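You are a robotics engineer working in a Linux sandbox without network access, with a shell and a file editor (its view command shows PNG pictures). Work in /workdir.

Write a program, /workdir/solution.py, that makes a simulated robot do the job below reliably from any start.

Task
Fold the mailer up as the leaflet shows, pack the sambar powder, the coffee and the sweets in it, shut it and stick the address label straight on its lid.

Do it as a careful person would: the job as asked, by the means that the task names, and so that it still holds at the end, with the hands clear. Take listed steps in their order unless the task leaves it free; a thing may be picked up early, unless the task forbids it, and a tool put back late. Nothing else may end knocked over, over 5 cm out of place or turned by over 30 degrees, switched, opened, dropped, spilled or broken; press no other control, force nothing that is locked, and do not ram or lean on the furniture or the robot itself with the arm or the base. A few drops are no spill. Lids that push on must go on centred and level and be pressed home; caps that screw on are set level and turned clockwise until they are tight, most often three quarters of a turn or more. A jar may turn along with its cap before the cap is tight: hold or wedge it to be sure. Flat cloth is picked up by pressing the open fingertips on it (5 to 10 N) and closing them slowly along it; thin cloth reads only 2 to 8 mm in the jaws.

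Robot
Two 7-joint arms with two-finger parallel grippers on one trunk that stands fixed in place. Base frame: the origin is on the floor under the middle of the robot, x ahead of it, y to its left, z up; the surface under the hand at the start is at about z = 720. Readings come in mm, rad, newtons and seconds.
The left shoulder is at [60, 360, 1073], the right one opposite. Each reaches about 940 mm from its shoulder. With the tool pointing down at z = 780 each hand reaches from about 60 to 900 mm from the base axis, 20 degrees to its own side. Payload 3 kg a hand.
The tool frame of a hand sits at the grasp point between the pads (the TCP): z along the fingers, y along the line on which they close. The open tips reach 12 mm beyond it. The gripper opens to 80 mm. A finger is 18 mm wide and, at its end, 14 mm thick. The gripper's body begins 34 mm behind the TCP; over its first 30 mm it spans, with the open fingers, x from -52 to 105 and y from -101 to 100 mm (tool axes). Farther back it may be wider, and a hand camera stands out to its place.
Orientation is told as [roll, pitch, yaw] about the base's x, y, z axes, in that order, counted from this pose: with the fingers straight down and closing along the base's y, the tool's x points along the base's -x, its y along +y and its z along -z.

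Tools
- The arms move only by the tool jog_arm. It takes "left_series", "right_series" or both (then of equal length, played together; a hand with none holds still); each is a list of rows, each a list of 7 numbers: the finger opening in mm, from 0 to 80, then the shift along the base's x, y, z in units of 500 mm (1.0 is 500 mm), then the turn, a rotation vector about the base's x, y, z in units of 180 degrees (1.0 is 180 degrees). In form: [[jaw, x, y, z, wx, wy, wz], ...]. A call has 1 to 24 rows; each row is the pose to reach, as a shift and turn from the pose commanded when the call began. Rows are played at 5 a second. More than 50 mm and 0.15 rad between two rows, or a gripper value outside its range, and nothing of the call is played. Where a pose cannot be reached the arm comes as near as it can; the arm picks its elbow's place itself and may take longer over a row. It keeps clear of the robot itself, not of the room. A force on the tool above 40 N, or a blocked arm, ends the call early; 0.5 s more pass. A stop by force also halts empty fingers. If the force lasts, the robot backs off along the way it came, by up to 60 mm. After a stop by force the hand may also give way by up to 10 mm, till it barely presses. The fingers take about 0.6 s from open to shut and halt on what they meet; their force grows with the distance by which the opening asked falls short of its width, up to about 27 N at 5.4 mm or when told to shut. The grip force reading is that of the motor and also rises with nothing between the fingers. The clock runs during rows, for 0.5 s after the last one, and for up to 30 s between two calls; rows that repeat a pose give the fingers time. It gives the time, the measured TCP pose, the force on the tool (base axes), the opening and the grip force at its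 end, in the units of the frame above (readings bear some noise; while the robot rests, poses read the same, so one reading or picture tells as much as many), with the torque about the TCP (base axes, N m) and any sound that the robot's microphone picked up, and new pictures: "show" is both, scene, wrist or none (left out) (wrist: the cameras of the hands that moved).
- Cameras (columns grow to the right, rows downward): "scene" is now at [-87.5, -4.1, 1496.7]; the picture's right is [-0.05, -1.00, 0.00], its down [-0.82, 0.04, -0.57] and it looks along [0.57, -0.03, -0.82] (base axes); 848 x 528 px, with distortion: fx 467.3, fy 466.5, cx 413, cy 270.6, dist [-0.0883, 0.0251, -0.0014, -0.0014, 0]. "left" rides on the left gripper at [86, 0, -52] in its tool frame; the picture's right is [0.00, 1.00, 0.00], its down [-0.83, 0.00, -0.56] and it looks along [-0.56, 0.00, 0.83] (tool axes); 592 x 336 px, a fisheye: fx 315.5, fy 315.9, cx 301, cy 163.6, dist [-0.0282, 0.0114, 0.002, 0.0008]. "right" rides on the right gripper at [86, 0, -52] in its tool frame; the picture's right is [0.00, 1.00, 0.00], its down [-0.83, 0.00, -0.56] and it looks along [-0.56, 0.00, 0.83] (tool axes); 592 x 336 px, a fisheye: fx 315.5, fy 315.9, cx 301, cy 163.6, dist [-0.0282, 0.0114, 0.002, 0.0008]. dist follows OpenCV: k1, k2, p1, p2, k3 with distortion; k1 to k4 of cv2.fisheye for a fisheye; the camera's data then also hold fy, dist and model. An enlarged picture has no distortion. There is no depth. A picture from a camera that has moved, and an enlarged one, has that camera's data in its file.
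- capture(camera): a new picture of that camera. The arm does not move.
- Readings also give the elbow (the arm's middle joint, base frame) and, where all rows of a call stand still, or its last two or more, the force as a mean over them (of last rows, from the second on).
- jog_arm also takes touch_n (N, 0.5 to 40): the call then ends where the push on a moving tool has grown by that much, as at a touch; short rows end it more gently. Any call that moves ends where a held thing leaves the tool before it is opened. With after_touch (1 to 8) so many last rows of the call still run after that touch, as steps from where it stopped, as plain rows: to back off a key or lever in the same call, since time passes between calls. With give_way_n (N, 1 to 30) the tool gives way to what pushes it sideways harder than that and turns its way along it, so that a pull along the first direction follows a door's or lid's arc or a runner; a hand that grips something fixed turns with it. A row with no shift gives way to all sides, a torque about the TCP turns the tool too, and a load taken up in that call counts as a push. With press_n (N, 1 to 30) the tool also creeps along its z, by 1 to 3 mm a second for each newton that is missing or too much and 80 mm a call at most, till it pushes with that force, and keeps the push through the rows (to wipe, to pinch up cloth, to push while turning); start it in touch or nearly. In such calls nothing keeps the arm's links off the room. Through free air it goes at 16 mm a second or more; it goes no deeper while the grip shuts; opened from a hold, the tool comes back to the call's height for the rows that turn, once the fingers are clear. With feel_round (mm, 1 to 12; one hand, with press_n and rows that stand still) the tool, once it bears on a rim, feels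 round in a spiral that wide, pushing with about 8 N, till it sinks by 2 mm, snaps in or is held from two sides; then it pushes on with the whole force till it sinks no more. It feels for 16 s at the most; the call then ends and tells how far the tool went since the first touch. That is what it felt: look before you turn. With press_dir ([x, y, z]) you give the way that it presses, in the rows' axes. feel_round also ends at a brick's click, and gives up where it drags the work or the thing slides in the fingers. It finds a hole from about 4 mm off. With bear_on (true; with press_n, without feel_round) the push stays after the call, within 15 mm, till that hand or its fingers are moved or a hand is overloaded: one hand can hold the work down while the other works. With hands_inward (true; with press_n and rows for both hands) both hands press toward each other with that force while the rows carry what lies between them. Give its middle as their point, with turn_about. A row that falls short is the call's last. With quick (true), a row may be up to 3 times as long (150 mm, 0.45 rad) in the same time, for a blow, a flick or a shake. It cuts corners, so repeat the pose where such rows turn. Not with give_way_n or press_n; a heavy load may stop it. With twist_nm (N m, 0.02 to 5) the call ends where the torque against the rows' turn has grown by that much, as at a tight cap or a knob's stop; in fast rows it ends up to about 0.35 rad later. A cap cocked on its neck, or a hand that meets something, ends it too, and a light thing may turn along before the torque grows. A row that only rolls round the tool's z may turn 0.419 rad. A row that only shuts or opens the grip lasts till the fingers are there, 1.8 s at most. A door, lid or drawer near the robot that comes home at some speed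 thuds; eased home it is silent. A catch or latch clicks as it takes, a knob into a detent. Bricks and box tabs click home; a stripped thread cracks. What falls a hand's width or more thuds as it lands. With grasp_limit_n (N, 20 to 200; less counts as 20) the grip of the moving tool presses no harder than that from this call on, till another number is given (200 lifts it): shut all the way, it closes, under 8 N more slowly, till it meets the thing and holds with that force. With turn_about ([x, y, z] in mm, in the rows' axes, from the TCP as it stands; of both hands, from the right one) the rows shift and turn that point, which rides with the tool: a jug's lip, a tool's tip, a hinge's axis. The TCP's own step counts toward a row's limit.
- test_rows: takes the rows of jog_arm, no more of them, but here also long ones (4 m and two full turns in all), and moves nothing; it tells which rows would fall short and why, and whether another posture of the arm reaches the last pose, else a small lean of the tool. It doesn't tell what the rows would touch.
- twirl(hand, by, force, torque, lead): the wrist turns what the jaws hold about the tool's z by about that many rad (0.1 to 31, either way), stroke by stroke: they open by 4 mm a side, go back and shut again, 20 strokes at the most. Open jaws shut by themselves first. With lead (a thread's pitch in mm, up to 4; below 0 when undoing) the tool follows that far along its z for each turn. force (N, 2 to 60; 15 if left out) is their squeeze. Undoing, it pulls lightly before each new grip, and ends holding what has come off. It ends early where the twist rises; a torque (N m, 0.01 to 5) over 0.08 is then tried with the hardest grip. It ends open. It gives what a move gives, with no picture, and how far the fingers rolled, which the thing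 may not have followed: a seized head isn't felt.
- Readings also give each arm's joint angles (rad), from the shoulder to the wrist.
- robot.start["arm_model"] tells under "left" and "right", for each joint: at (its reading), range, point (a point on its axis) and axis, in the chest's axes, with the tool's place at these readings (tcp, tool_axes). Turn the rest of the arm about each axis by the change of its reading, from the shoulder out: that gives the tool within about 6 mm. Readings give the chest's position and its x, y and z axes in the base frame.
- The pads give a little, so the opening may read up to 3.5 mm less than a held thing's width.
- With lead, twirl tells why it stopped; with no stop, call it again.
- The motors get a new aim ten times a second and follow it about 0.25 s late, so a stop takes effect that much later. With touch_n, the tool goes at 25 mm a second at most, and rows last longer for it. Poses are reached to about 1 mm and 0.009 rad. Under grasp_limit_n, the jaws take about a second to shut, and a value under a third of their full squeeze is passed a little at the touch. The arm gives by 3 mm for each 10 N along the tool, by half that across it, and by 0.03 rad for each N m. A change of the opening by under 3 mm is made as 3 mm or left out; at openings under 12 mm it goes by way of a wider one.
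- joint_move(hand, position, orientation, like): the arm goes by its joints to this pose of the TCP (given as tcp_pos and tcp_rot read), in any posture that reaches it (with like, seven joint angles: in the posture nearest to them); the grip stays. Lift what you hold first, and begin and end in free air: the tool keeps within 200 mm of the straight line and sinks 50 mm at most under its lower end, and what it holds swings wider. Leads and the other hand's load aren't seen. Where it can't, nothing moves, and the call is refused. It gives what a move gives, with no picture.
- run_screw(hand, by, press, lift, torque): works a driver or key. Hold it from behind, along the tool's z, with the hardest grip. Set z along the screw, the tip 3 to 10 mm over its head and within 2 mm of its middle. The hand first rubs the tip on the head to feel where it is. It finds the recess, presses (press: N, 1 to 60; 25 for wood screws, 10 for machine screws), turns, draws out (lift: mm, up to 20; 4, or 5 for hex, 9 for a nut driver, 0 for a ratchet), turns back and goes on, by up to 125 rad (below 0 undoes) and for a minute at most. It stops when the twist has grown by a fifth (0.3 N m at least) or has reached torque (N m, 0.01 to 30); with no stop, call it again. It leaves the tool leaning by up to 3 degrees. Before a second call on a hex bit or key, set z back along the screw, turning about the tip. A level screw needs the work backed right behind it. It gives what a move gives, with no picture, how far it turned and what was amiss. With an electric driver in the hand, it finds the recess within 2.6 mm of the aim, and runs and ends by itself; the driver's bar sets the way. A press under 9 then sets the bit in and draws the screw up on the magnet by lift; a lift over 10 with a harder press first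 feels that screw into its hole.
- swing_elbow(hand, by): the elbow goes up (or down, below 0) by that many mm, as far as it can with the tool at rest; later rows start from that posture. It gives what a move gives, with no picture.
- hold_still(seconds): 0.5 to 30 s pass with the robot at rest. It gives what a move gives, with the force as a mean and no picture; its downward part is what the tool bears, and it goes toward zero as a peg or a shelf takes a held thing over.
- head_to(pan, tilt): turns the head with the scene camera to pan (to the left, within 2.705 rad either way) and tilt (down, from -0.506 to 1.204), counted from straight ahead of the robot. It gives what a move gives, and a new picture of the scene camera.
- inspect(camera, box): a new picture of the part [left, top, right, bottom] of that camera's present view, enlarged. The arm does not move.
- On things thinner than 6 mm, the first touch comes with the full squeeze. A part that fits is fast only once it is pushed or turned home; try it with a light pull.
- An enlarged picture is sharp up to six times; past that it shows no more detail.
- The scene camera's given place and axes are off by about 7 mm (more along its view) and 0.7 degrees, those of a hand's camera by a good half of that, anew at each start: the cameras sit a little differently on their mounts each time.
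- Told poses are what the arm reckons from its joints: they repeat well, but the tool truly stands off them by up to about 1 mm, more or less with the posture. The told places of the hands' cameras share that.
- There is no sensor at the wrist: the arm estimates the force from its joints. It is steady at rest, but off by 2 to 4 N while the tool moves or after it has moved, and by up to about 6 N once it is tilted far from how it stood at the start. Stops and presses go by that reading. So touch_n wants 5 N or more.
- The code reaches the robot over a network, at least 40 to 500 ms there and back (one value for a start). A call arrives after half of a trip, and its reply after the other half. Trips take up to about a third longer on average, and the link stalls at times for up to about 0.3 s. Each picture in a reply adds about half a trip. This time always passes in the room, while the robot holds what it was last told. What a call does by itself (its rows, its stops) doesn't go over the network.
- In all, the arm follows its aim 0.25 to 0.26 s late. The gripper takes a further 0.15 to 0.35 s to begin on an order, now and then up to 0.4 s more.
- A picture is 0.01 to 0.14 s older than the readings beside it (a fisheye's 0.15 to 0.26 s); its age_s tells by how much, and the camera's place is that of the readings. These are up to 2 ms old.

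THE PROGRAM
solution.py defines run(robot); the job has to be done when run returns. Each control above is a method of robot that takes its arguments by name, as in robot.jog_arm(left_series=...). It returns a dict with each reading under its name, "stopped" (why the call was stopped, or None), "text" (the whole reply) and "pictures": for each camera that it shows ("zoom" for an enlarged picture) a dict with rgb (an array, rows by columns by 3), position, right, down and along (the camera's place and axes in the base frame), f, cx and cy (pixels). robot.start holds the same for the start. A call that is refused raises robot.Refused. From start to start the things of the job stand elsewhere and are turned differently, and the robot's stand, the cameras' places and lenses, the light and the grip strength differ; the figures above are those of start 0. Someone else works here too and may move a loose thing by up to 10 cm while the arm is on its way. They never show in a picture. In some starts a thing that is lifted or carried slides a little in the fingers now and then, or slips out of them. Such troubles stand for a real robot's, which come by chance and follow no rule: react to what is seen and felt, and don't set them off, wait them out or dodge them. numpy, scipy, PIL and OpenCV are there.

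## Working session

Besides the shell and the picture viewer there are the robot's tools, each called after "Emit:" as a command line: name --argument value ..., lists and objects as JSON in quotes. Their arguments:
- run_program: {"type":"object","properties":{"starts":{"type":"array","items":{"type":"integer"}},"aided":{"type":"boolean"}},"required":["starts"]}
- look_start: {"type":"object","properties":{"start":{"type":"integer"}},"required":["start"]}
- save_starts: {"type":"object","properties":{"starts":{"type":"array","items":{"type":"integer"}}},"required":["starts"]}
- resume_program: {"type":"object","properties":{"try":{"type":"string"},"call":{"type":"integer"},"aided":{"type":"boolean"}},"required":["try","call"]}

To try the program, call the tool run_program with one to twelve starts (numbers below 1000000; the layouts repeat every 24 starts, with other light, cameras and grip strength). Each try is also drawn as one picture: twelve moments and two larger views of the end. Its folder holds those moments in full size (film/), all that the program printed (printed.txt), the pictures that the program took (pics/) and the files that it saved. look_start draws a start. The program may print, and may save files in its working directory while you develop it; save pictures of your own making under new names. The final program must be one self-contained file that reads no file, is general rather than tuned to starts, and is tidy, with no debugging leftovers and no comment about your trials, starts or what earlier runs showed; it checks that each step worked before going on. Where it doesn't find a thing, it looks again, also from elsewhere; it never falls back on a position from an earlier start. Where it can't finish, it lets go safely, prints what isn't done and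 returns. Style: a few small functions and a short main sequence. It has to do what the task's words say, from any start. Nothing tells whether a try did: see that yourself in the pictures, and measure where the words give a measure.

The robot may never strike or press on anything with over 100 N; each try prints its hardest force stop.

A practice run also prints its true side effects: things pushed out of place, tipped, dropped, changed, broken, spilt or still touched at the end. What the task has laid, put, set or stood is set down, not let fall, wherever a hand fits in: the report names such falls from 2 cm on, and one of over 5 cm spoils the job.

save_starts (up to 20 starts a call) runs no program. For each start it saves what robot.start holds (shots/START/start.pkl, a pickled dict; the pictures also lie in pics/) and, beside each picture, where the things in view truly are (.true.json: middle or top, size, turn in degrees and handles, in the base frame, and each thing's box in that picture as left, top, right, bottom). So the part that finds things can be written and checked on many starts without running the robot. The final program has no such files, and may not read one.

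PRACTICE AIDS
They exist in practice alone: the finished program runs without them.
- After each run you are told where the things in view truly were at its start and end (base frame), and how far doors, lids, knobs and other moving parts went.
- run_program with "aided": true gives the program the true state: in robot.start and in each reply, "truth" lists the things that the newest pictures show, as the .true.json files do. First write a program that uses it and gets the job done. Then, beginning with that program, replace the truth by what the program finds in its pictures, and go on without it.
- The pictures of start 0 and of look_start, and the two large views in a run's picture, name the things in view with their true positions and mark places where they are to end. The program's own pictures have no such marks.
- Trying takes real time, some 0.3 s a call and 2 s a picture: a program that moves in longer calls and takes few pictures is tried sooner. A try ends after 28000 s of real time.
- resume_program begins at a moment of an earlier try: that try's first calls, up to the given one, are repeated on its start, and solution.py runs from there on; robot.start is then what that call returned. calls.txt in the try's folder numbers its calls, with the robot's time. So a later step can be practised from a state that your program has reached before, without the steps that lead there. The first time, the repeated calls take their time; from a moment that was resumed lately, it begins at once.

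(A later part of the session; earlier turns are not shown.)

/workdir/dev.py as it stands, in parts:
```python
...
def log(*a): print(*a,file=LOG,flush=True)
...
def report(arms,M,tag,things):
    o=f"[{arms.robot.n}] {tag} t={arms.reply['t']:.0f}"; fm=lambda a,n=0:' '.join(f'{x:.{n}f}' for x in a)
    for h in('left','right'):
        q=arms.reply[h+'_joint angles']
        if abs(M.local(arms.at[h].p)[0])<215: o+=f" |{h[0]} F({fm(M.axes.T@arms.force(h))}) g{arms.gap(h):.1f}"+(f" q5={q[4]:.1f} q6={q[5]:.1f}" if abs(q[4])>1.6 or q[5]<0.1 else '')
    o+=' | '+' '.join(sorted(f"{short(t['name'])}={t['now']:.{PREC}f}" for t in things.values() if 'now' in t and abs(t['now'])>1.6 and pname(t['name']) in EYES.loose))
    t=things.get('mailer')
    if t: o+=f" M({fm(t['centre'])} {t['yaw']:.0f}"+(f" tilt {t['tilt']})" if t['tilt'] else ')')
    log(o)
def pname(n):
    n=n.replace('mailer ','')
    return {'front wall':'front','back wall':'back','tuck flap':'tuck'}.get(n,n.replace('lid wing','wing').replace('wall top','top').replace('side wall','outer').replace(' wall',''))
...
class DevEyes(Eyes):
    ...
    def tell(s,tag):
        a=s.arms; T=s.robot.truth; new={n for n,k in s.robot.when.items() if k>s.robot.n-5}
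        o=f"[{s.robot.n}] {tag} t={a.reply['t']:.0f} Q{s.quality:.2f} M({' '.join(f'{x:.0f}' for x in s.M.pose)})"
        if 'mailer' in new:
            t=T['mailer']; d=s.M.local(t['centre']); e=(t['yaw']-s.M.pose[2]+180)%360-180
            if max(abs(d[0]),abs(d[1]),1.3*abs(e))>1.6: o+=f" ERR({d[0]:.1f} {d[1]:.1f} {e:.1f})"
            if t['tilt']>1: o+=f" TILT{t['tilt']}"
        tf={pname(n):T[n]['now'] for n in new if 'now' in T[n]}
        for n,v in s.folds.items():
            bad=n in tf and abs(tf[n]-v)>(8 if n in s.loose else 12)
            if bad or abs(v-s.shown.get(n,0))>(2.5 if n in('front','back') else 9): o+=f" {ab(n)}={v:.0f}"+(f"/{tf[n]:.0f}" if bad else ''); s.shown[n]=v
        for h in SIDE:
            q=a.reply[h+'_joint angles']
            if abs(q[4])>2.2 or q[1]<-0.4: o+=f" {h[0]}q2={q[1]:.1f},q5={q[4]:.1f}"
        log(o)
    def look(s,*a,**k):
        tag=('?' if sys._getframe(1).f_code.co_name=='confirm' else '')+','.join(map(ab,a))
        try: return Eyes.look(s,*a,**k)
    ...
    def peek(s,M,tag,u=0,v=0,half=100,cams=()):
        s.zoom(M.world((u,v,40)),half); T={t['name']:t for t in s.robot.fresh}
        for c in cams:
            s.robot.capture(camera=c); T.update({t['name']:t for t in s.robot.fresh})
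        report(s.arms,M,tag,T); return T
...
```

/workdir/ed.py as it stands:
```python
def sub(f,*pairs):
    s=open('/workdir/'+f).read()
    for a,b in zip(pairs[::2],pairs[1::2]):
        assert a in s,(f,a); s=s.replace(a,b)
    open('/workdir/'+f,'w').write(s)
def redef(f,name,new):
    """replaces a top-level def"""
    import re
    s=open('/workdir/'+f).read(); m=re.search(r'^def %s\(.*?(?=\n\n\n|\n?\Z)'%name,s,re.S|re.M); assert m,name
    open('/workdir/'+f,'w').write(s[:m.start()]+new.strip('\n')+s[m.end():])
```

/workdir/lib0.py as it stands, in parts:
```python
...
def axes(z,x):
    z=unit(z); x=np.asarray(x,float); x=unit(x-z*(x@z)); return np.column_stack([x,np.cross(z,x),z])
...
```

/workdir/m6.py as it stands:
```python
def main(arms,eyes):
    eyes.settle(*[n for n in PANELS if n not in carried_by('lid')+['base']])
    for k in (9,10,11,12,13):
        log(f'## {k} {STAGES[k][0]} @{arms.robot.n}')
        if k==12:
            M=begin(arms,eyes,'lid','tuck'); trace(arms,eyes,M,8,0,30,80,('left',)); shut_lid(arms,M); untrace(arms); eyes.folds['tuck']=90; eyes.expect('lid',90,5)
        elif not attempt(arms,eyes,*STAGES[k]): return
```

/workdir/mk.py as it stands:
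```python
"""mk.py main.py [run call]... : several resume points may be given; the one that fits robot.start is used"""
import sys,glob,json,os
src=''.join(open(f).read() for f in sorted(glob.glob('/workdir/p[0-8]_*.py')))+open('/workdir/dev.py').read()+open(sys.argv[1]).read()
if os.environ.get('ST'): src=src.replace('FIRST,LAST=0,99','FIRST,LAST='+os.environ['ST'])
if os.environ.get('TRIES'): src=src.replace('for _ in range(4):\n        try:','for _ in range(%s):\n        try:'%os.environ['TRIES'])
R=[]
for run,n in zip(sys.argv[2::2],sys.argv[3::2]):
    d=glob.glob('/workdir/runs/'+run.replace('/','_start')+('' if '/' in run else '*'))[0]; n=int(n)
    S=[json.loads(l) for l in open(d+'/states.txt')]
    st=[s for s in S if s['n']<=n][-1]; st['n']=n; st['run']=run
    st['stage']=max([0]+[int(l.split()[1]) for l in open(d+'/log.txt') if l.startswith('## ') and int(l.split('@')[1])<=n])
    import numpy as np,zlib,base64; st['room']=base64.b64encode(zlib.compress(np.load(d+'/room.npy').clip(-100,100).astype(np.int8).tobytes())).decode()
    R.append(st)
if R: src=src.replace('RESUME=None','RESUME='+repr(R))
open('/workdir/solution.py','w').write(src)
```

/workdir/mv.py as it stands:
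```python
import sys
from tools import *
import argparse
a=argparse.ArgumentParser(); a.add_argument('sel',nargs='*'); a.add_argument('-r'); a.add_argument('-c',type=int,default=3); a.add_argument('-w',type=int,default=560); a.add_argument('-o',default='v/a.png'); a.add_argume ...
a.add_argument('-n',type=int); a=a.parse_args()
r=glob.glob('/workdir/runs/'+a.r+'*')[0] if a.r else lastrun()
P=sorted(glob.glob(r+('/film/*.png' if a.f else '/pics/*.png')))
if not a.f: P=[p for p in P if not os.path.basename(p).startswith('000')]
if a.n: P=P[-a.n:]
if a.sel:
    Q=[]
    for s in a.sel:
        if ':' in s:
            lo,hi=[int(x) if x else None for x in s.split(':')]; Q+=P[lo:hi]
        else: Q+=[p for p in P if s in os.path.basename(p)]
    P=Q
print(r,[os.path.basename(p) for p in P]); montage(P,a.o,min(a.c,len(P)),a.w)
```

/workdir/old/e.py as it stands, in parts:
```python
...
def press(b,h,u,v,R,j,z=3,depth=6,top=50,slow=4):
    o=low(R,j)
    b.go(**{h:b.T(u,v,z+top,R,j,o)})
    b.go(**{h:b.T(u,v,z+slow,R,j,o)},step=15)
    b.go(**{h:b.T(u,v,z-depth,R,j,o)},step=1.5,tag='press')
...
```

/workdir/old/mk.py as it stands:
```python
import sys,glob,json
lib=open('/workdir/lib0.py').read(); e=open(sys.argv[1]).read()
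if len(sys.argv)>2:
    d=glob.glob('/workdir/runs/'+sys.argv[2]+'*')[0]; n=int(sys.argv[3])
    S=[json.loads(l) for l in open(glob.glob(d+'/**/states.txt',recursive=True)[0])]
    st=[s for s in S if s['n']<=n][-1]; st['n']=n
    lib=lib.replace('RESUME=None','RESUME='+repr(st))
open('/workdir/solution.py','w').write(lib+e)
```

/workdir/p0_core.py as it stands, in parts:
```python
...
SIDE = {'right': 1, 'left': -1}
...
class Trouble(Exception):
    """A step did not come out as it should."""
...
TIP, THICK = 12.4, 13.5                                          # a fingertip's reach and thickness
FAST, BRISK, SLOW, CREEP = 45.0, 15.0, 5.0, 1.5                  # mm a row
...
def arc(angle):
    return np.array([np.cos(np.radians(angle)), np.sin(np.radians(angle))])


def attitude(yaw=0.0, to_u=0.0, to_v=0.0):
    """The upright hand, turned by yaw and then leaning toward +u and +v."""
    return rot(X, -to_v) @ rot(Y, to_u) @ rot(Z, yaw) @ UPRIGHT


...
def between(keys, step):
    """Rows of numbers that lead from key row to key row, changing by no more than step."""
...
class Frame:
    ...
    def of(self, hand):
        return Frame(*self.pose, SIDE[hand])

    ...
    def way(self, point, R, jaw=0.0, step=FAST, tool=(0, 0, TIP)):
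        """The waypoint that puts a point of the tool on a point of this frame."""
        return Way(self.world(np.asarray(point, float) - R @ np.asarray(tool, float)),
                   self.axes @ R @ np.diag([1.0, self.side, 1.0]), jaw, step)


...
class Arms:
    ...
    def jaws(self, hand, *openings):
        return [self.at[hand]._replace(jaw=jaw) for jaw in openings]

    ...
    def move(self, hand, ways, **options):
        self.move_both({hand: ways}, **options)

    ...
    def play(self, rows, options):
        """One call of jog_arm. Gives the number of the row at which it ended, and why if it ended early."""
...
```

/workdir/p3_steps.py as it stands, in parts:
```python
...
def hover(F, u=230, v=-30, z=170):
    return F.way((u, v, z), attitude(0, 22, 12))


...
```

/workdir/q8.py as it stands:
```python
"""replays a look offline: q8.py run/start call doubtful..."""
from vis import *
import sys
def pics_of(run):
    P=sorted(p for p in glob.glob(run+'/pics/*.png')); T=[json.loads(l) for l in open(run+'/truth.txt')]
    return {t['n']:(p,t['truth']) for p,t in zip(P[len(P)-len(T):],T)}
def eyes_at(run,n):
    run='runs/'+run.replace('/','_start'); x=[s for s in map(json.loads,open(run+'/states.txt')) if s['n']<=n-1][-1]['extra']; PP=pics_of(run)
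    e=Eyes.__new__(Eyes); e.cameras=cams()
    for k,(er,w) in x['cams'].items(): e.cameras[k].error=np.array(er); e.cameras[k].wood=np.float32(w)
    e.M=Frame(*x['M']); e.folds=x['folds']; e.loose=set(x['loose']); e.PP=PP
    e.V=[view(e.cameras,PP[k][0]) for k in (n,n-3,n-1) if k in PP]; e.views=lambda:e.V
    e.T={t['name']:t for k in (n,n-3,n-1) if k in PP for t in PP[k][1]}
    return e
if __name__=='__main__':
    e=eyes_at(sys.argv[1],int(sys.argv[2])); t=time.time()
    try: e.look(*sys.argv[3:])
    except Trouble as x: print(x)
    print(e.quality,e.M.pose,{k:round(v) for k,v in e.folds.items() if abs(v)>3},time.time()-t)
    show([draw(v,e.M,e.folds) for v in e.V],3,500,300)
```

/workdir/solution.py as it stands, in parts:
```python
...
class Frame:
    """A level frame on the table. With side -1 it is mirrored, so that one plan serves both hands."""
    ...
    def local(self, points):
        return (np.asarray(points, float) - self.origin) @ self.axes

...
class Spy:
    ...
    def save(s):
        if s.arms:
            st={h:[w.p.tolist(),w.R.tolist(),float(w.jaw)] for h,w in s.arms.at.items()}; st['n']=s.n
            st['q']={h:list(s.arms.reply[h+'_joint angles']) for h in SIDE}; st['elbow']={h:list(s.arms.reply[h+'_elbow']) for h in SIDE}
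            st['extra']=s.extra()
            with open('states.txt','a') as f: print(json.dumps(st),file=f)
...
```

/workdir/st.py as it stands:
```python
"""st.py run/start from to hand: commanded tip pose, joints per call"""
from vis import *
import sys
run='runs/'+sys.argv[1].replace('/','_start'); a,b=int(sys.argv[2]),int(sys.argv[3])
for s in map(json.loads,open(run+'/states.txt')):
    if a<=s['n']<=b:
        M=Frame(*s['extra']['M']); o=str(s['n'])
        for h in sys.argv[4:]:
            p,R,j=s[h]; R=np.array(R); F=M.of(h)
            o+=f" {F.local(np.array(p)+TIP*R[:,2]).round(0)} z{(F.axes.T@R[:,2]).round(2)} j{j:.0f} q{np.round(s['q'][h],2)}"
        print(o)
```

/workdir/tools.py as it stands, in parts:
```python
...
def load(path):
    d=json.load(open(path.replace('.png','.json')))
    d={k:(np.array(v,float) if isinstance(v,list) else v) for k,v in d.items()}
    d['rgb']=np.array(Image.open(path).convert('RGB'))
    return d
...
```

```bash
cd /workdir && export OMP_NUM_THREADS=1 && ./lg 074 | cut -c1-190 | tail -32; python3 - <<'EOF'
from ed import *
sub('dev.py',"    t=things.get('mailer')\n","""    for h in SIDE:
        A=[things[n]['now'] for k in ('outer','top','inner') for n in things if 'now' in things[n] and pname(n)==h+' '+k]
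        if len(A)==3 and sum(A)>240 and h+' top' in EYES.loose:
            p=np.array([93,1.5])+sum(l*arc(a) for l,a in zip((69,7,71),np.cumsum(A))); o+=f' TAB({p[0]:.1f} {p[1]:.1f})'
    t=things.get('mailer')
""")
open('m6.py','w').write('''PREC=1
def main(arms,eyes):
    hand='left'; M=eyes.M; F=M.of(hand)
    def at(u, z, lean, jaw, step=10):
        return F.way((u, -12, z), attitude(0, lean), jaw, step, (0, jaw / 2, TIP))
    def go(tag,ways): arms.move(hand,ways); eyes.peek(M,tag,-80,0,50,('right','left'))
    go('start',[arms.at[hand]])
    z=22
    go('shut',[at(78, 31, -6, 20, SLOW)] + [at(89, 31, -6, 0)] * 4)
    go('rock',[at(89, 31, lean, 0) for lean in (-3, 0, 3, 3)])
    go('press',[at(89,31,0,0),at(89.5, z, 0, 0, CREEP)])
    go('roll4',[at(89.5 - lean / 6, z, lean, 0) for lean in (-2, -4)])
    go('roll7',[at(89.5 - lean / 6, z, lean, 0) for lean in (-6, -7)])
    go('open',arms.jaws(hand, 13, 13, 13))
    go('level',[at(83, 23, 0, 13)])
''')
EOF
python3 mk.py m6.py 078/29 187
```

```text
== 074_start29
[257] pre t=478 |l F(4 -0 6) g3.0 q5=-0.7 q6=0.0 |r F(-5 -0 -0) g23.5 | RIW=68 ROW=89 RWT=95
[259] shut t=480 |l F(4 0 6) g3.0 q5=-0.7 q6=0.0 |r F(-2 0 4) g19.1 | RIW=88 ROW=90 RWT=80
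[261] lean0 t=482 |l F(-1 -0 7) g3.0 q5=-0.7 q6=0.0 |r F(1 2 5) g9.2 | RIW=110 ROW=90 RWT=70
[263] lean6 t=483 |l F(-1 -0 8) g3.0 q5=-0.7 q6=0.0 |r F(-4 1 6) g10.1 | RIW=116 ROW=90 RWT=64
[265] back t=484 |l F(-1 -1 8) g3.0 q5=-0.7 q6=0.0 |r F(1 1 3) g9.2 | RIW=108 ROW=90 RWT=72
  [266] || heard: click, click
[267] press t=488 |l F(-1 1 7) g3.0 q5=-0.7 q6=0.0 |r F(8 -6 30) g10.6 | RIW=100 ROW=90 RWT=80
[269] open t=490 |l F(1 -0 4) g3.0 q5=-0.7 q6=0.0 |r F(-1 -1 -1) g13.1 | RIW=100 ROW=90 RWT=80
```

Emit:
resume_program --try "078_start29" --call 187 --aided true

```text
start 29: the program ran to its end; ended at 368 s after 34 calls; force stops 0; side effects: parcel front is still touched; parcel left side is still touched; parcel left roll is still touched; picture: runs/079_start29/film.png
truly, at the start (base frame, mm): mailer middle [489.0, -22.0, 721.0], turned -83.0 degrees; sambar powder middle [494.0, 397.0, 738.0], turned -135.0 degrees; mailer inside top [493.0, -22.0, 723.0], turned -83.0 degrees; coffee middle [558.0, 342.0, 738.0], turned -131.0 degrees; sweets middle [623.0, 287.0, 738.0], turned -127.0 degrees; address label middle [505.0, -467.0, 795.0], turned -46.0 degrees; mailer right back ear middle [590.0, -124.0, 721.0], turned to 0.0 degrees (shut 90.0, open 0.0); mailer right wall top middle [510.0, -187.0, 721.0], turned to 0.0 degrees (shut 90.0, open 0.0); mailer right outer wall middle [505.0, -149.0, 721.0], turned to -0.0 degrees (shut 90.0, open 0.0); mailer right inner wall middle [515.0, -224.0, 721.0], turned to 0.0 degrees (shut 90.0, open 0.0); mailer right lid wing middle [677.0, -107.0, 721.0], turned to 0.0 degrees (shut 90.0, open 0.0); mailer back wall middle [577.0, -11.0, 721.0], turned to -0.0 degrees (shut 90.0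, open 0.0); mailer right front ear middle [417.0, -146.0, 721.0], turned to -0.0 degrees (shut 90.0, open 0.0); mailer lid middle [663.0, 0.0, 721.0], turned to -0.0 degrees (shut 90.0, open 0.0); mailer left inner wall middle [464.0, 179.0, 721.0], turned to 0.0 degrees (shut 90.0, open 0.0); mailer front wall middle [402.0, -34.0, 721.0], turned to 0.0 degrees (shut 90.0, open 0.0)
truly, at the end (base frame, mm): mailer middle [492.0, -70.0, 721.0], turned -87.0 degrees; mailer inside top [496.0, -70.0, 723.0], turned -87.0 degrees; coffee middle [558.0, 342.0, 738.0], turned -131.0 degrees; sweets middle [623.0, 287.0, 738.0], turned -127.0 degrees; address label middle [505.0, -467.0, 795.0], turned -46.0 degrees; mailer left inner wall middle [487.0, 16.0, 759.0], turned to 109.1 degrees (shut 90.0, open 0.0); mailer left outer wall middle [487.0, 23.0, 756.0], turned to 89.8 degrees (shut 90.0, open 0.0); mailer left front ear middle [457.0, 18.0, 755.0], turned to 89.5 degrees (shut 90.0, open 0.0); mailer left wall top middle [487.0, 20.0, 792.0], turned to 69.6 degrees (shut 90.0, open 0.0); mailer left back ear middle [521.0, 22.0, 757.0], turned to 89.5 degrees (shut 90.0, open 0.0); mailer right front ear middle [443.0, -187.0, 755.0], turned to 0.1 degrees (shut 90.0, open 0.0); mailer front wall middle [438.0, -73.0, 756.0], turned to 89.7 degrees (shut 90.0, open 0.0); mailer right outer wall middle [498.0, -198.0, 722.0], turned to 0.6 degrees (shut 90.0, open 0.0); mailer back wall middle [549.0, -67.0, 756.0], turned to 83.5 degrees (shut 90.0, open 0.0); mailer left lid wing middle [552.0, 41.0, 842.0], turned to 1.1 degrees (shut 90.0, open 0.0); mailer right wall top middle [500.0, -236.0, 722.0], turned to 1.2 degrees (shut 90.0, open 0.0)
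truly, parts that move: mailer right back ear turns from 90 (shut) to 0 (open) degrees: 0 at the start, -20.9 to 0 on the way, -8.5 at the end; mailer right wall top turns from 90 (shut) to 0 (open) degrees: 0 at the start, 0 to 3.1 on the way, 1.2 at the end; mailer right outer wall turns from 90 (shut) to 0 (open) degrees: -0 at the start, -0 to 2.7 on the way, 0.6 at the end; mailer right inner wall turns from 90 (shut) to 0 (open) degrees: 0 at the start, 0 to 0.1 on the way, 0.1 at the end; mailer right lid wing turns from 90 (shut) to 0 (open) degrees: 0 at the start, 0 to 0 on the way, 0 at the end; mailer back wall turns from 90 (shut) to 0 (open) degrees: -0 at the start, -0 to 145.4 on the way, 83.5 at the end; mailer right front ear turns from 90 (shut) to 0 (open) degrees: -0 at the start, -0 to 0.1 on the way, 0.1 at the end; mailer lid turns from 90 (shut) to 0 (open) degrees: -0 at the start, -0 to 10.7 on the way, 1.3 at the end
```

```bash
cd /workdir && ./lg 079 | cut -c1-230; python3 mv.py -r 079 -w 500 -c 3 -n 9 | tail -1 | cut -c1-30
```

```text
== 079_start29
[193] start t=351 |l F(1 -1 3) g25.1 |r F(-1 -1 8) g3.0 | BW=83.6 FW=89.9 LBE=89.3 LFE=89.4 LIW=72.2 LOW=89.0 LWT=89.1 TAB(63.3 3.9) M(491 -70 721 -87)
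[197] shut t=353 |l F(-4 1 2) g10.1 |r F(3 -1 8) g3.0 | BW=83.5 FW=89.7 LBE=90.0 LFE=90.0 LIW=111.2 LOW=90.4 LWT=68.8 TAB(86.5 2.0) M(491 -70 722 -87)
[201] rock t=356 |l F(2 -0 4) g9.2 |r F(3 -1 6) g3.0 | BW=83.5 FW=89.7 LBE=89.9 LFE=89.9 LIW=119.0 LOW=90.3 LWT=60.7 TAB(86.5 2.9) M(491 -71 721 -87)
[205] press t=358 |l F(-5 -7 24) g9.0 |r F(2 -0 6) g3.0 | BW=83.5 FW=89.8 LBE=89.9 LFE=89.8 LIW=116.2 LOW=90.3 LWT=63.6 TAB(86.5 2.6) M(491 -71 721 -87)
[209] roll4 t=360 |l F(-5 -5 24) g9.4 |r F(3 0 6) g3.0 | BW=83.5 FW=89.8 LBE=90.0 LFE=90.0 LIW=111.2 LOW=90.4 LWT=68.7 TAB(86.4 2.0) M(491 -71 721 -87)
[213] roll7 t=362 |l F(-6 -7 25) g10.6 |r F(2 0 4) g3.0 | BW=83.5 FW=89.8 LBE=90.0 LFE=90.0 LIW=106.3 LOW=90.4 LWT=73.9 TAB(86.5 1.4) M(491 -71 721 -87)
[217] open t=365 |l F(1 2 0) g12.9 |r F(0 1 7) g3.0 | BW=83.5 FW=89.8 LBE=89.5 LFE=89.5 LIW=109.4 LOW=89.9 LWT=69.3 TAB(84.8 2.0) M(491 -70 721 -87)
[221] level t=367 |l F(3 1 12) g13.6 |r F(-1 2 8) g2.8 | BW=83.5 FW=89.7 LBE=89.5 LFE=89.5 LIW=109.1 LOW=89.8 LWT=69.6 TAB(84.8 2.0) M(492 -70 721 -87)
/workdir/runs/079_start29 ['24
```

View /workdir/v/a.png

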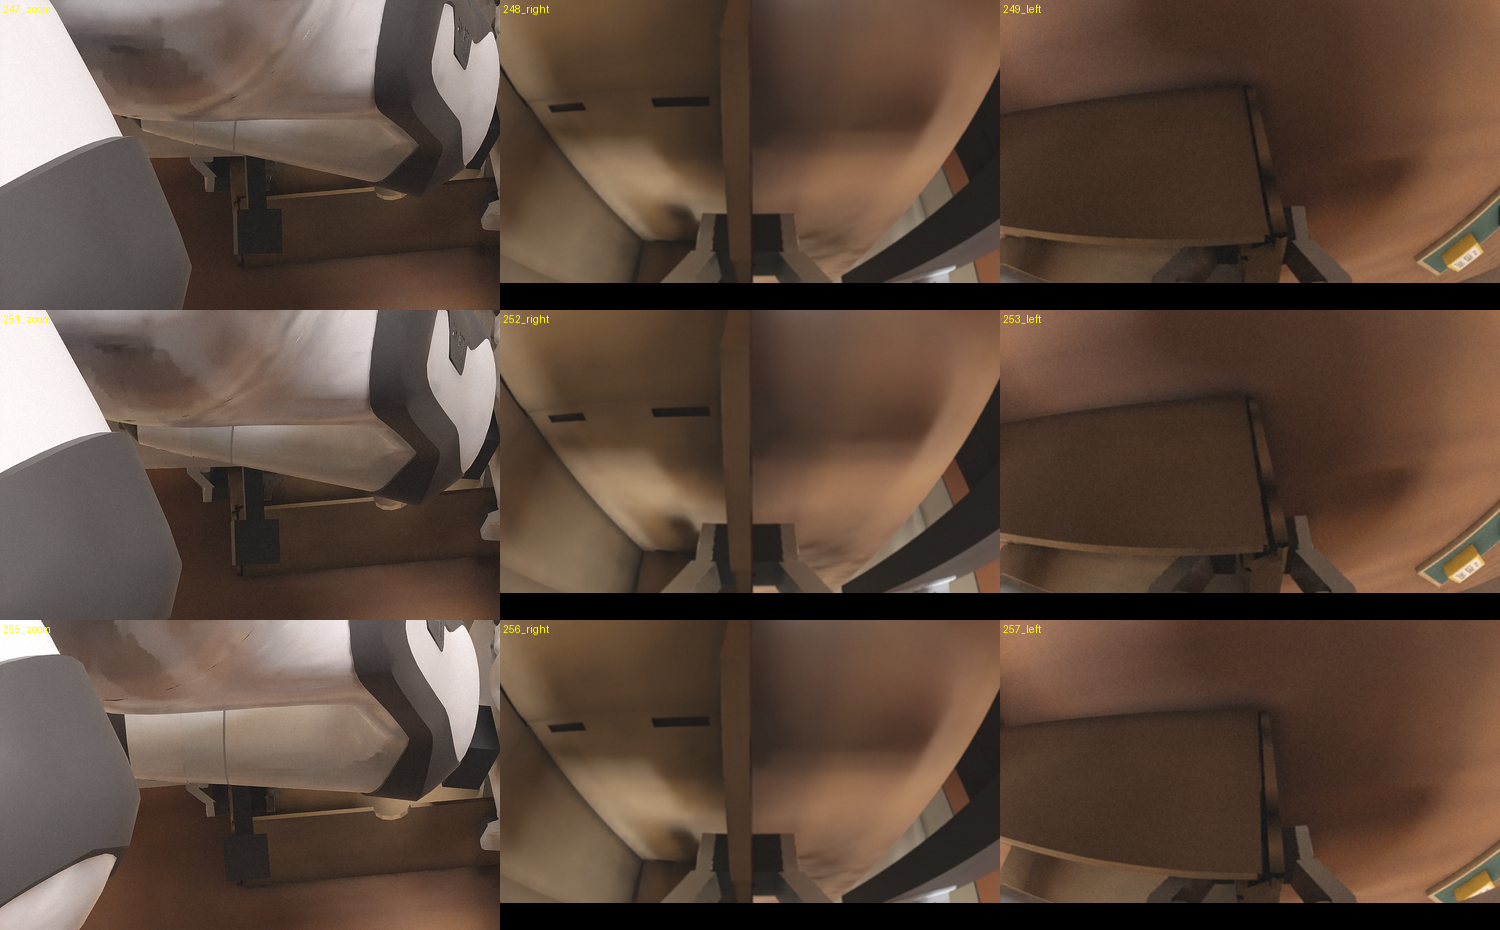

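```bash
cd /workdir && export OMP_NUM_THREADS=1
python3 - <<'EOF'
from ed import *
redef('p3_steps.py','roll_side','''
def roll_side(arms, M, hand):
    """Sweeps the inner wall over and squeezes it to the outer. Rocked outward, the jaws lift its tabs; inward, they push them home."""
    F = M.of(hand)

    def at(u, z, lean, jaw, step=10):
        return F.way((u, -12, z), attitude(0, lean), jaw, step, (0, jaw / 2, TIP))

    def rock(jaw, *leans):
        return [at(89.5 - jaw / 2 - lean / 6, 33, lean, jaw) for lean in leans]

    arms.move(hand, [at(215, 92, 25, 0, 20), at(182, 92, 25, 0), at(145, 108, 18, 0), at(110, 112, 8, 20), at(86, 106, 0, 60), at(68, 90, 0, 70)])
    arms.move(hand, [at(62, 70, 0, 70, SLOW), at(62, 52, 0, 60, SLOW)]
              + [at(*key) for key in between([(62, 52, 0, 60), (62, 48, 0, 36), (68, 36, 0, 29), (72, 28, 0, 25)], 4)])
    arms.heard = ''
    arms.move(hand, [at(78, 31, -6, 20, SLOW)] + rock(0, -6, -6, -6, -6, -3, 0, 3, 3, 0, -3, -6, -6))
    for _ in range(3):
        arms.move(hand, rock(16, -6, -6, -2, 2, 7) + rock(0, 7))
        arms.move(hand, rock(0, *range(7, -10, -2), -9))
        if 'click' in arms.heard:
            break
    arms.move(hand, rock(40, -9, -9, 0) + [at(69.5, 45, 0, 40, 4), at(69.5, 110, 0, 40, 25), hover(F)])
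    if 'click' not in arms.heard:
        raise Trouble('the tabs have not clicked home')
''')
open('m6.py','w').write('''PREC=1
def main(arms,eyes):
    hand='left'; M=eyes.M; F=M.of(hand)
    def at(u, z, lean, jaw, step=10):
        return F.way((u, -12, z), attitude(0, lean), jaw, step, (0, jaw / 2, TIP))
    def rock(jaw, *leans):
        return [at(89.5 - jaw / 2 - lean / 6, 33, lean, jaw) for lean in leans]
    def go(tag,ways): arms.move(hand,ways); eyes.peek(M,tag,-80,0,50,('right','left'))
    go('shut',[at(78, 31, -6, 20, SLOW)] + rock(0, -6, -6, -6, -6, -3, 0, 3, 3, 0, -3, -6, -6))
    for k in range(2):
        go('regrip',rock(16, -6, -6, -2, 2, 7) + rock(0, 7))
        go('roll',rock(0,7,5,3,1,-1))
        go('roll',rock(0,-3,-5))
        go('roll',rock(0,-7,-9,-9))
    go('open',rock(40,-9,-9,0))
''')
EOF
python3 mk.py m6.py 078/29 187;  ./lg 078_start27 | sed -n '/## 1/,$p' | cut -c1-120 | grep -v '>>\|SHORT'; python3 st.py 078/27 148 151 left right;  python3 st.py 078/27 178 181 left right
```

```text
## 1 make room round it @28
[33]  t=27 Q0.98 M(375 193 -89)
[42]  t=45 Q0.93 M(447 144 -98)
## 2 fold the front wall @42
[51] f t=51 Q0.91 M(447 144 -98)
[57] ?f t=60 Q0.94 M(447 144 -98)
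[66] ?f t=77 Q0.85 M(451 143 -98) f=27
[76] ?f t=103 Q0.93 M(450 143 -98) f=79
## 3 fold the back wall @76
[87] b t=116 Q0.92 M(450 143 -98)
[94] ? t=127 Q0.88 M(450 144 -97) f=90
[114] ?b t=172 Q0.83 M(447 146 -97) f=79 b=58
[124] ?b t=206 Q0.89 M(446 146 -98) b=85
## 4 fold the left side @124
[133] LO,LBE,LFE t=214 Q0.89 M(446 146 -98)
[140] ? t=225 Q0.84 M(445 145 -98) f=90 b=81 RW=-11/0
[148] ? t=232 Q0.80 M(501 121 -102) t=-14
[165] LO,LBE,LFE t=266 Q0.81 M(501 120 -102) f=79 b=74 RW=-2 LBE=71
[172] ? t=277 Q0.77 M(500 119 -102) f=90
[180] ?LFE t=294 Q0.75 M(500 119 -102) LFE=88
[189] ?b t=313 Q0.80 M(500 120 -102) b=84 t=1 RBE=-12
[200] ?LO t=335 Q0.70 M(500 119 -102) b=77 t=41 LO=44 LI=10/1
  [212] STOP stopped in row 2 (left hand): the force on the tool passed its limit at 49 N (the readings are from after t
GAVE UP
148 [231. -29. 170.] z[-0.37 -0.19 -0.91] j0 q[-0.43  0.19  0.34  2.29  0.3   1.   -0.46] [ 61. -54.  36.] z[-0.26  0.   -0.97] j0 q[-0.02  0.82  0.73  2.14 -1.16  0.34  0.23]
149 [130.  16.  32.] z[-0.6   0.01 -0.8 ] j71 q[-0.62  0.68  0.67  2.28  0.48  0.5  -2.17] [ 61. -54.  36.] z[-0.26  0.   -0.97] j0 q[-0.02  0.82  0.73  2.14 -1.16  0.34  0.22]
150 [42. 25. 42.] z[-0.2   0.4  -0.89] j44 q[-0.46  0.89  0.99  2.38  1.02 -0.57 -1.11] [ 61. -54.  36.] z[-0.26  0.   -0.97] j0 q[-0.02  0.82  0.73  2.14 -1.16  0.34  0.23]
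151 [42. 25. 42.] z[-0.2   0.4  -0.89] j44 q[-0.46  0.89  0.99  2.38  1.02 -0.57 -1.11] [ 61. -53.  40.] z[-0.26  0.01 -0.97] j0 q[-0.02  0.82  0.73  2.14 -1.16  0.34  0.23]
178 [230. -30. 170.] z[-0.37 -0.19 -0.91] j0 q[-1.05  0.29  0.97  2.31  0.09  0.96 -0.29] [ 61. -54.  36.] z[-0.26  0.   -0.97] j0 q[-0.13  0.9   0.84  2.13 -1.29  0.43  0.28]
179 [230. -30. 170.] z[-0.37 -0.19 -0.91] j0 q[-1.05  0.29  0.97  2.31  0.09  0.96 -0.29] [ 61. -54.  36.] z[-0.26  0.   -0.97] j0 q[-0.13  0.9   0.84  2.13 -1.29  0.43  0.28]
180 [230. -30. 170.] z[-0.37 -0.19 -0.91] j0 q[-1.05  0.29  0.97  2.31  0.09  0.96 -0.29] [ 61. -54.  36.] z[-0.26  0.   -0.97] j0 q[-0.13  0.9   0.84  2.13 -1.29  0.43  0.28]
181 [ 45.  63. 210.] z[-0.17  0.1  -0.98] j0 q[-0.72  0.3   1.08  2.3  -0.18  0.58  0.25] [ 61. -54.  36.] z[-0.26  0.   -0.97] j0 q[-0.13  0.9   0.84  2.13 -1.29  0.44  0.28]
```

Emit:
resume_program --try "078_start29" --call 187 --aided true

```text
start 29: the program ran to its end; ended at 376 s after 42 calls; force stops 0; side effects: parcel front is still touched; picture: runs/080_start29/film.png
truly, at the start (base frame, mm): mailer middle [489.0, -22.0, 721.0], turned -83.0 degrees; sambar powder middle [494.0, 397.0, 738.0], turned -135.0 degrees; mailer inside top [493.0, -22.0, 723.0], turned -83.0 degrees; coffee middle [558.0, 342.0, 738.0], turned -131.0 degrees; sweets middle [623.0, 287.0, 738.0], turned -127.0 degrees; address label middle [505.0, -467.0, 795.0], turned -46.0 degrees; mailer right back ear middle [590.0, -124.0, 721.0], turned to 0.0 degrees (shut 90.0, open 0.0); mailer right wall top middle [510.0, -187.0, 721.0], turned to 0.0 degrees (shut 90.0, open 0.0); mailer right outer wall middle [505.0, -149.0, 721.0], turned to -0.0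 degrees (shut 90.0, open 0.0); mailer right inner wall middle [515.0, -224.0, 721.0], turned to 0.0 degrees (shut 90.0, open 0.0); mailer right lid wing middle [677.0, -107.0, 721.0], turned to 0.0 degrees (shut 90.0, open 0.0); mailer back wall middle [577.0, -11.0, 721.0], turned to -0.0 degrees (shut 90.0, open 0.0); mailer right front ear middle [417.0, -146.0, 721.0], turned to -0.0 degrees (shut 90.0, open 0.0); mailer lid middle [663.0, 0.0, 721.0], turned to -0.0 degrees (shut 90.0, open 0.0); mailer left inner wall middle [464.0, 179.0, 721.0], turned to 0.0 degrees (shut 90.0, open 0.0); mailer front wall middle [402.0, -34.0, 721.0], turned to 0.0 degrees (shut 90.0, open 0.0)
truly, at the end (base frame, mm): mailer middle [491.0, -70.0, 722.0], turned -87.0 degrees; mailer inside top [495.0, -70.0, 723.0], turned -87.0 degrees; coffee middle [558.0, 342.0, 738.0], turned -131.0 degrees; sweets middle [623.0, 287.0, 738.0], turned -127.0 degrees; address label middle [505.0, -467.0, 795.0], turned -46.0 degrees; mailer left inner wall middle [486.0, 16.0, 758.0], turned to 99.4 degrees (shut 90.0, open 0.0); mailer left outer wall middle [486.0, 23.0, 756.0], turned to 89.7 degrees (shut 90.0, open 0.0); mailer left front ear middle [456.0, 18.0, 755.0], turned to 89.5 degrees (shut 90.0, open 0.0); mailer left wall top middle [486.0, 20.0, 791.0], turned to 79.9 degrees (shut 90.0, open 0.0); mailer left back ear middle [517.0, 22.0, 755.0], turned to 89.5 degrees (shut 90.0, open 0.0); mailer right front ear middle [443.0, -187.0, 755.0], turned to 0.1 degrees (shut 90.0, open 0.0); mailer front wall middle [437.0, -73.0, 756.0], turned to 90.0 degrees (shut 90.0, open 0.0); mailer right outer wall middle [498.0, -198.0, 722.0], turned to 0.6 degrees (shut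 90.0, open 0.0); mailer left lid wing middle [542.0, 40.0, 843.0], turned to 1.1 degrees (shut 90.0, open 0.0); mailer back wall middle [546.0, -67.0, 756.0], turned to 87.9 degrees (shut 90.0, open 0.0); mailer right back ear middle [556.0, -180.0, 754.0], turned to -8.5 degrees (shut 90.0, open 0.0)
truly, parts that move: mailer right back ear turns from 90 (shut) to 0 (open) degrees: 0 at the start, -8.5 to 0 on the way, -8.5 at the end; mailer right wall top turns from 90 (shut) to 0 (open) degrees: 0 at the start, 0 to 1.2 on the way, 1.2 at the end; mailer right outer wall turns from 90 (shut) to 0 (open) degrees: -0 at the start, -0 to 0.8 on the way, 0.6 at the end; mailer right inner wall turns from 90 (shut) to 0 (open) degrees: 0 at the start, 0 to 0 on the way, 0 at the end; mailer right lid wing turns from 90 (shut) to 0 (open) degrees: 0 at the start, 0 to 0 on the way, 0 at the end; mailer back wall turns from 90 (shut) to 0 (open) degrees: -0 at the start, -0 to 87.9 on the way, 87.9 at the end; mailer right front ear turns from 90 (shut) to 0 (open) degrees: -0 at the start, -0 to 0.1 on the way, 0.1 at the end; mailer lid turns from 90 (shut) to 0 (open) degrees: -0 at the start, -0 to -0 on the way, -0 at the end
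```

```bash
cd /workdir && ./lg 080 | sed 's/LBE.*LIW/LIW/' | cut -c1-170
```

```text
== 080_start29
[193] shut t=353 |l F(-3 1 0) g9.9 |r F(4 -3 7) g3.0 | BW=83.5 FW=89.9 LIW=110.0 LOW=90.4 LWT=70.1 TAB(86.5 1.8) M(492 -70 723 -87 tilt 1)
[197] regrip t=356 |l F(1 2 -0) g10.6 |r F(-0 -0 7) g2.8 | BW=83.4 FW=89.8 LIW=109.2 LOW=89.9 LWT=70.8 TAB(86.4 1.8) M(492 -70 721 -87)
  [198] || heard: click, click
[201] roll t=359 |l F(0 1 1) g9.4 |r F(-1 -2 7) g3.0 | BW=86.3 FW=89.9 LIW=100.7 LOW=90.3 LWT=79.6 RBE=-8.5 TAB(86.5 0.7) M(491 -70 722 -87)
[205] roll t=361 |l F(-3 0 3) g9.9 |r F(0 0 9) g2.8 | BW=86.6 FW=89.9 LIW=100.5 LOW=90.4 LWT=79.8 RBE=-8.5 TAB(86.5 0.7) M(492 -70 722 -87)
[209] roll t=363 |l F(-1 1 2) g11.0 |r F(-0 1 9) g2.8 | BW=86.7 FW=89.9 LIW=100.0 LOW=90.4 LWT=80.3 TAB(86.5 0.6) M(492 -70 722 -87)
[213] regrip t=366 |l F(2 -1 0) g10.8 |r F(0 -0 8) g2.8 | BW=87.9 FW=90.0 LIW=100.5 LOW=89.7 LWT=79.8 RBE=-8.5 TAB(86.5 0.8) M(491 -70 722 -87)
[217] roll t=368 |l F(1 0 1) g9.4 |r F(-0 2 7) g2.8 | BW=87.9 FW=89.9 LIW=100.4 LOW=90.3 LWT=79.9 RBE=-8.5 TAB(86.5 0.7) M(491 -70 722 -87)
[221] roll t=370 |l F(-2 1 1) g9.9 |r F(1 1 8) g2.8 | BW=87.9 FW=89.9 LIW=100.1 LOW=90.3 LWT=80.2 RBE=-8.5 TAB(86.5 0.7) M(491 -70 722 -87)
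[225] roll t=372 |l F(1 1 2) g10.8 |r F(1 1 7) g2.8 | BW=87.9 FW=89.9 LIW=99.6 LOW=90.3 LWT=80.7 TAB(86.5 0.6) M(491 -70 722 -87)
[229] open t=375 |l F(0 -0 1) g40.0 |r F(1 0 8) g3.0 | BW=87.9 FW=90.0 LIW=99.4 LOW=89.7 LWT=79.9 RBE=-8.5 TAB(85.2 0.8) M(491 -70 722 -87)
```

```bash
cd /workdir && export OMP_NUM_THREADS=1 && python3 - <<'EOF'
s=open('m6.py').read()
s=s[:s.index("    for k in range(2)")]+'''    go('regrip',rock(16, -6, -6, -2, 2, 9) + rock(0, 9))
    way=rock(0,-12)[0]
    arms.play({hand:[way,way]},dict(quick=True)); eyes.peek(M,'quick',-80,0,50,('right','left'))
    go('open',rock(40,-9,-9,0))
'''
open('m6.py','w').write(s)
EOF
python3 mk.py m6.py 078/29 187
```

```text
(no output)
```

Emit:
resume_program --try "078_start29" --call 187 --aided true

```text
start 29: the program ran to its end; ended at 362 s after 18 calls; force stops 0; side effects: parcel front is still touched; picture: runs/081_start29/film.png
truly, at the start (base frame, mm): mailer middle [489.0, -22.0, 721.0], turned -83.0 degrees; sambar powder middle [494.0, 397.0, 738.0], turned -135.0 degrees; mailer inside top [493.0, -22.0, 723.0], turned -83.0 degrees; coffee middle [558.0, 342.0, 738.0], turned -131.0 degrees; sweets middle [623.0, 287.0, 738.0], turned -127.0 degrees; address label middle [505.0, -467.0, 795.0], turned -46.0 degrees; mailer right back ear middle [590.0, -124.0, 721.0], turned to 0.0 degrees (shut 90.0, open 0.0); mailer right wall top middle [510.0, -187.0, 721.0], turned to 0.0 degrees (shut 90.0, open 0.0); mailer right outer wall middle [505.0, -149.0, 721.0], turned to -0.0 degrees (shut 90.0, open 0.0); mailer right inner wall middle [515.0, -224.0, 721.0], turned to 0.0 degrees (shut 90.0, open 0.0); mailer right lid wing middle [677.0, -107.0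, 721.0], turned to 0.0 degrees (shut 90.0, open 0.0); mailer back wall middle [577.0, -11.0, 721.0], turned to -0.0 degrees (shut 90.0, open 0.0); mailer right front ear middle [417.0, -146.0, 721.0], turned to -0.0 degrees (shut 90.0, open 0.0); mailer lid middle [663.0, 0.0, 721.0], turned to -0.0 degrees (shut 90.0, open 0.0); mailer left inner wall middle [464.0, 179.0, 721.0], turned to 0.0 degrees (shut 90.0, open 0.0); mailer front wall middle [402.0, -34.0, 721.0], turned to 0.0 degrees (shut 90.0, open 0.0)
truly, at the end (base frame, mm): mailer middle [491.0, -70.0, 722.0], turned -87.0 degrees; mailer inside top [495.0, -70.0, 723.0], turned -87.0 degrees; coffee middle [558.0, 342.0, 738.0], turned -131.0 degrees; sweets middle [623.0, 287.0, 738.0], turned -127.0 degrees; address label middle [505.0, -467.0, 795.0], turned -46.0 degrees; mailer left inner wall middle [487.0, 16.0, 758.0], turned to 100.2 degrees (shut 90.0, open 0.0); mailer left outer wall middle [486.0, 24.0, 756.0], turned to 89.7 degrees (shut 90.0, open 0.0); mailer left front ear middle [457.0, 19.0, 755.0], turned to 89.5 degrees (shut 90.0, open 0.0); mailer left wall top middle [487.0, 20.0, 791.0], turned to 79.1 degrees (shut 90.0, open 0.0); mailer left back ear middle [518.0, 22.0, 755.0], turned to 89.5 degrees (shut 90.0, open 0.0); mailer right front ear middle [443.0, -186.0, 755.0], turned to 0.1 degrees (shut 90.0, open 0.0); mailer front wall middle [437.0, -73.0, 756.0], turned to 89.9 degrees (shut 90.0, open 0.0); mailer right outer wall middle [498.0, -198.0, 722.0], turned to 0.7 degrees (shut 90.0, open 0.0); mailer left lid wing middle [543.0, 41.0, 843.0], turned to 1.1 degrees (shut 90.0, open 0.0); mailer back wall middle [547.0, -67.0, 756.0], turned to 87.8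 degrees (shut 90.0, open 0.0); mailer right back ear middle [556.0, -180.0, 754.0], turned to -8.5 degrees (shut 90.0, open 0.0)
truly, parts that move: mailer right back ear turns from 90 (shut) to 0 (open) degrees: 0 at the start, -8.5 to 0 on the way, -8.5 at the end; mailer right wall top turns from 90 (shut) to 0 (open) degrees: 0 at the start, 0 to 1.2 on the way, 1.2 at the end; mailer right outer wall turns from 90 (shut) to 0 (open) degrees: -0 at the start, -0 to 0.8 on the way, 0.7 at the end; mailer right inner wall turns from 90 (shut) to 0 (open) degrees: 0 at the start, 0 to 0 on the way, 0 at the end; mailer right lid wing turns from 90 (shut) to 0 (open) degrees: 0 at the start, 0 to 0 on the way, 0 at the end; mailer back wall turns from 90 (shut) to 0 (open) degrees: -0 at the start, -0 to 87.8 on the way, 87.8 at the end; mailer right front ear turns from 90 (shut) to 0 (open) degrees: -0 at the start, -0 to 0.1 on the way, 0.1 at the end; mailer lid turns from 90 (shut) to 0 (open) degrees: -0 at the start, -0 to -0 on the way, -0 at the end
```

```bash
cd /workdir && ./lg 081 | sed 's/LBE.*LIW/LIW/' | cut -c1-170; for r in 057 058; do grep -A2 -B1 click runs/$r*/log.txt | sed 's/.*| BW/BW/' | cut -c1-170; done
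```

```text
== 081_start29
[193] shut t=353 |l F(-3 1 -1) g9.9 |r F(3 -2 7) g3.0 | BW=83.5 FW=89.8 LIW=110.8 LOW=90.3 LWT=69.2 TAB(86.5 2.0) M(492 -70 723 -87 tilt 1)
[197] regrip t=357 |l F(2 -0 1) g13.8 |r F(-2 2 6) g3.0 | BW=83.4 FW=89.9 LIW=101.6 LOW=89.5 LWT=72.2 RBE=-8.5 TAB(78.7 2.2) M(491 -70 722 -87)
  [198] || heard: click, click
[201] quick t=359 |l F(-0 2 2) g12.2 |r F(2 -1 6) g3.0 | BW=84.0 FW=89.8 LIW=100.2 LOW=90.3 LWT=80.1 RBE=-8.5 TAB(86.5 0.7) M(491 -70 722 -87)
[205] open t=361 |l F(2 1 1) g40.0 |r F(-0 0 8) g3.0 | BW=87.8 FW=89.9 LIW=100.2 LOW=89.7 LWT=79.1 RBE=-8.5 TAB(85.3 0.9) M(491 -70 722 -87)
BW=83.8 FW=89.7 LBE=-7.9 RBE=90.0 RFE=89.9 RIW=104.7 ROW=90.4 RWT=75.5 M(471 -18 721 -97)
  [144] || heard: click, click
BW=87.8 FW=89.7 LBE=-7.9 RBE=89.5 RFE=89.5 RIW=90.0 ROW=89.6 RWT=89.9 M(471 -18 721 -97)
BW=87.9 FW=89.9 LBE=-7.9 RFE=89.5 RIW=90.1 RWT=89.3 M(471 -18 722 -97)
[194] shut t=337 |l F(-5 2 5) g9.2 |r F(3 -0 10) g2.7 q5=-1.7 q6=0.9 | FW=90 LBE=90 LFE=90 LIW=108 LOW=90 LWT=72 RBE=90 RIW=90 ROW=90 RWT=89 M(470 -88 721 -90)
  [195] || heard: click, click
[196] rolled t=340 |l F(-9 -1 22) g10.2 |r F(4 0 10) g2.7 q5=-1.7 q6=0.9 | FW=90 LBE=90 LFE=90 LIW=101 LOW=90 LWT=80 RBE=90 RIW=90 ROW=90 RWT=89 M(470 -88 721 -90)
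BW=89 FW=90 LFE=90 LIW=90 RBE=90 RIW=90 ROW=90 RWT=89 M(470 -88 722 -90)
```

```bash
cd /workdir && export OMP_NUM_THREADS=1 && cat > q10.py <<'EOF'
from vis import *
import sys
run=glob.glob('runs/'+sys.argv[1]+'*')[0]; hand=sys.argv[2]
from q8 import pics_of
for n,(p,T) in pics_of(run).items():
    if p.endswith(hand+'.png'):
        c=load(p); A=np.array([c['right'],c['down'],c['along']]).T@np.array([[0,1,0],[-.829,0,-.559],[-.559,0,.829]])
        tcp=np.array(c['position'])-A@[86,0,-52]; F=Frame(491,-70,-87).of(hand)
        print(n,F.local(tcp+TIP*A[:,2]),F.axes.T@A[:,2])
EOF
python3 q10.py 079 left; python3 - <<'EOF'
from PIL import Image
Image.open('/workdir/runs/077_start26/pics/605_zoom.png').crop((440,0,848,300)).resize((816,600),Image.BICUBIC).save('/workdir/v/a.png')
EOF
grep -n "at(89\|at(78\|jaws(hand, 13" runs/057*/solution.py runs/058*/solution.py 2>/dev/null | cut -c1-260
```

```text
193 [ 84.39 -12.13  29.39] [ 0.    0.01 -1.  ]
197 [ 91.11 -11.23  32.33] [ 0.1   0.01 -1.  ]
201 [ 89.24 -11.6   32.42] [-0.04  0.01 -1.  ]
205 [ 89.94 -11.46  32.  ] [-0.  0. -1.]
209 [ 90.72 -11.35  31.74] [ 0.06  0.   -1.  ]
213 [ 90.93 -11.44  31.5 ] [ 0.11  0.   -0.99]
217 [ 90.94 -11.48  31.94] [ 0.09  0.01 -1.  ]
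221 [ 88.64 -11.3   28.26] [ 0.    0.01 -1.  ]
runs/057_start5/solution.py:393:    arms.move(hand, [at(78, 208, 8), at(78, 275), F.way((230, 20, 280), UPRIGHT), hover(F)])
runs/057_start5/solution.py:430:    arms.move(hand, [at(89.5, 22, 0, 0), at(89.5, 22, 0, 0), at(89.5, 22, 0, 0), at(89.5, 22, 0, 0)])
runs/058_start5/solution.py:393:    arms.move(hand, [at(78, 208, 8), at(78, 275), F.way((230, 20, 280), UPRIGHT), hover(F)])
runs/058_start5/solution.py:430:    arms.move(hand, [at(89.5, 21, 0, 0, CREEP)] + [at(89.5 - lean / 6, 21, lean, 0) for lean in (-2, -4, -6, -7)])
runs/058_start5/solution.py:432:    arms.move(hand, arms.jaws(hand, 13, 13, 13) + [at(83, 21, 0, 13)])
```

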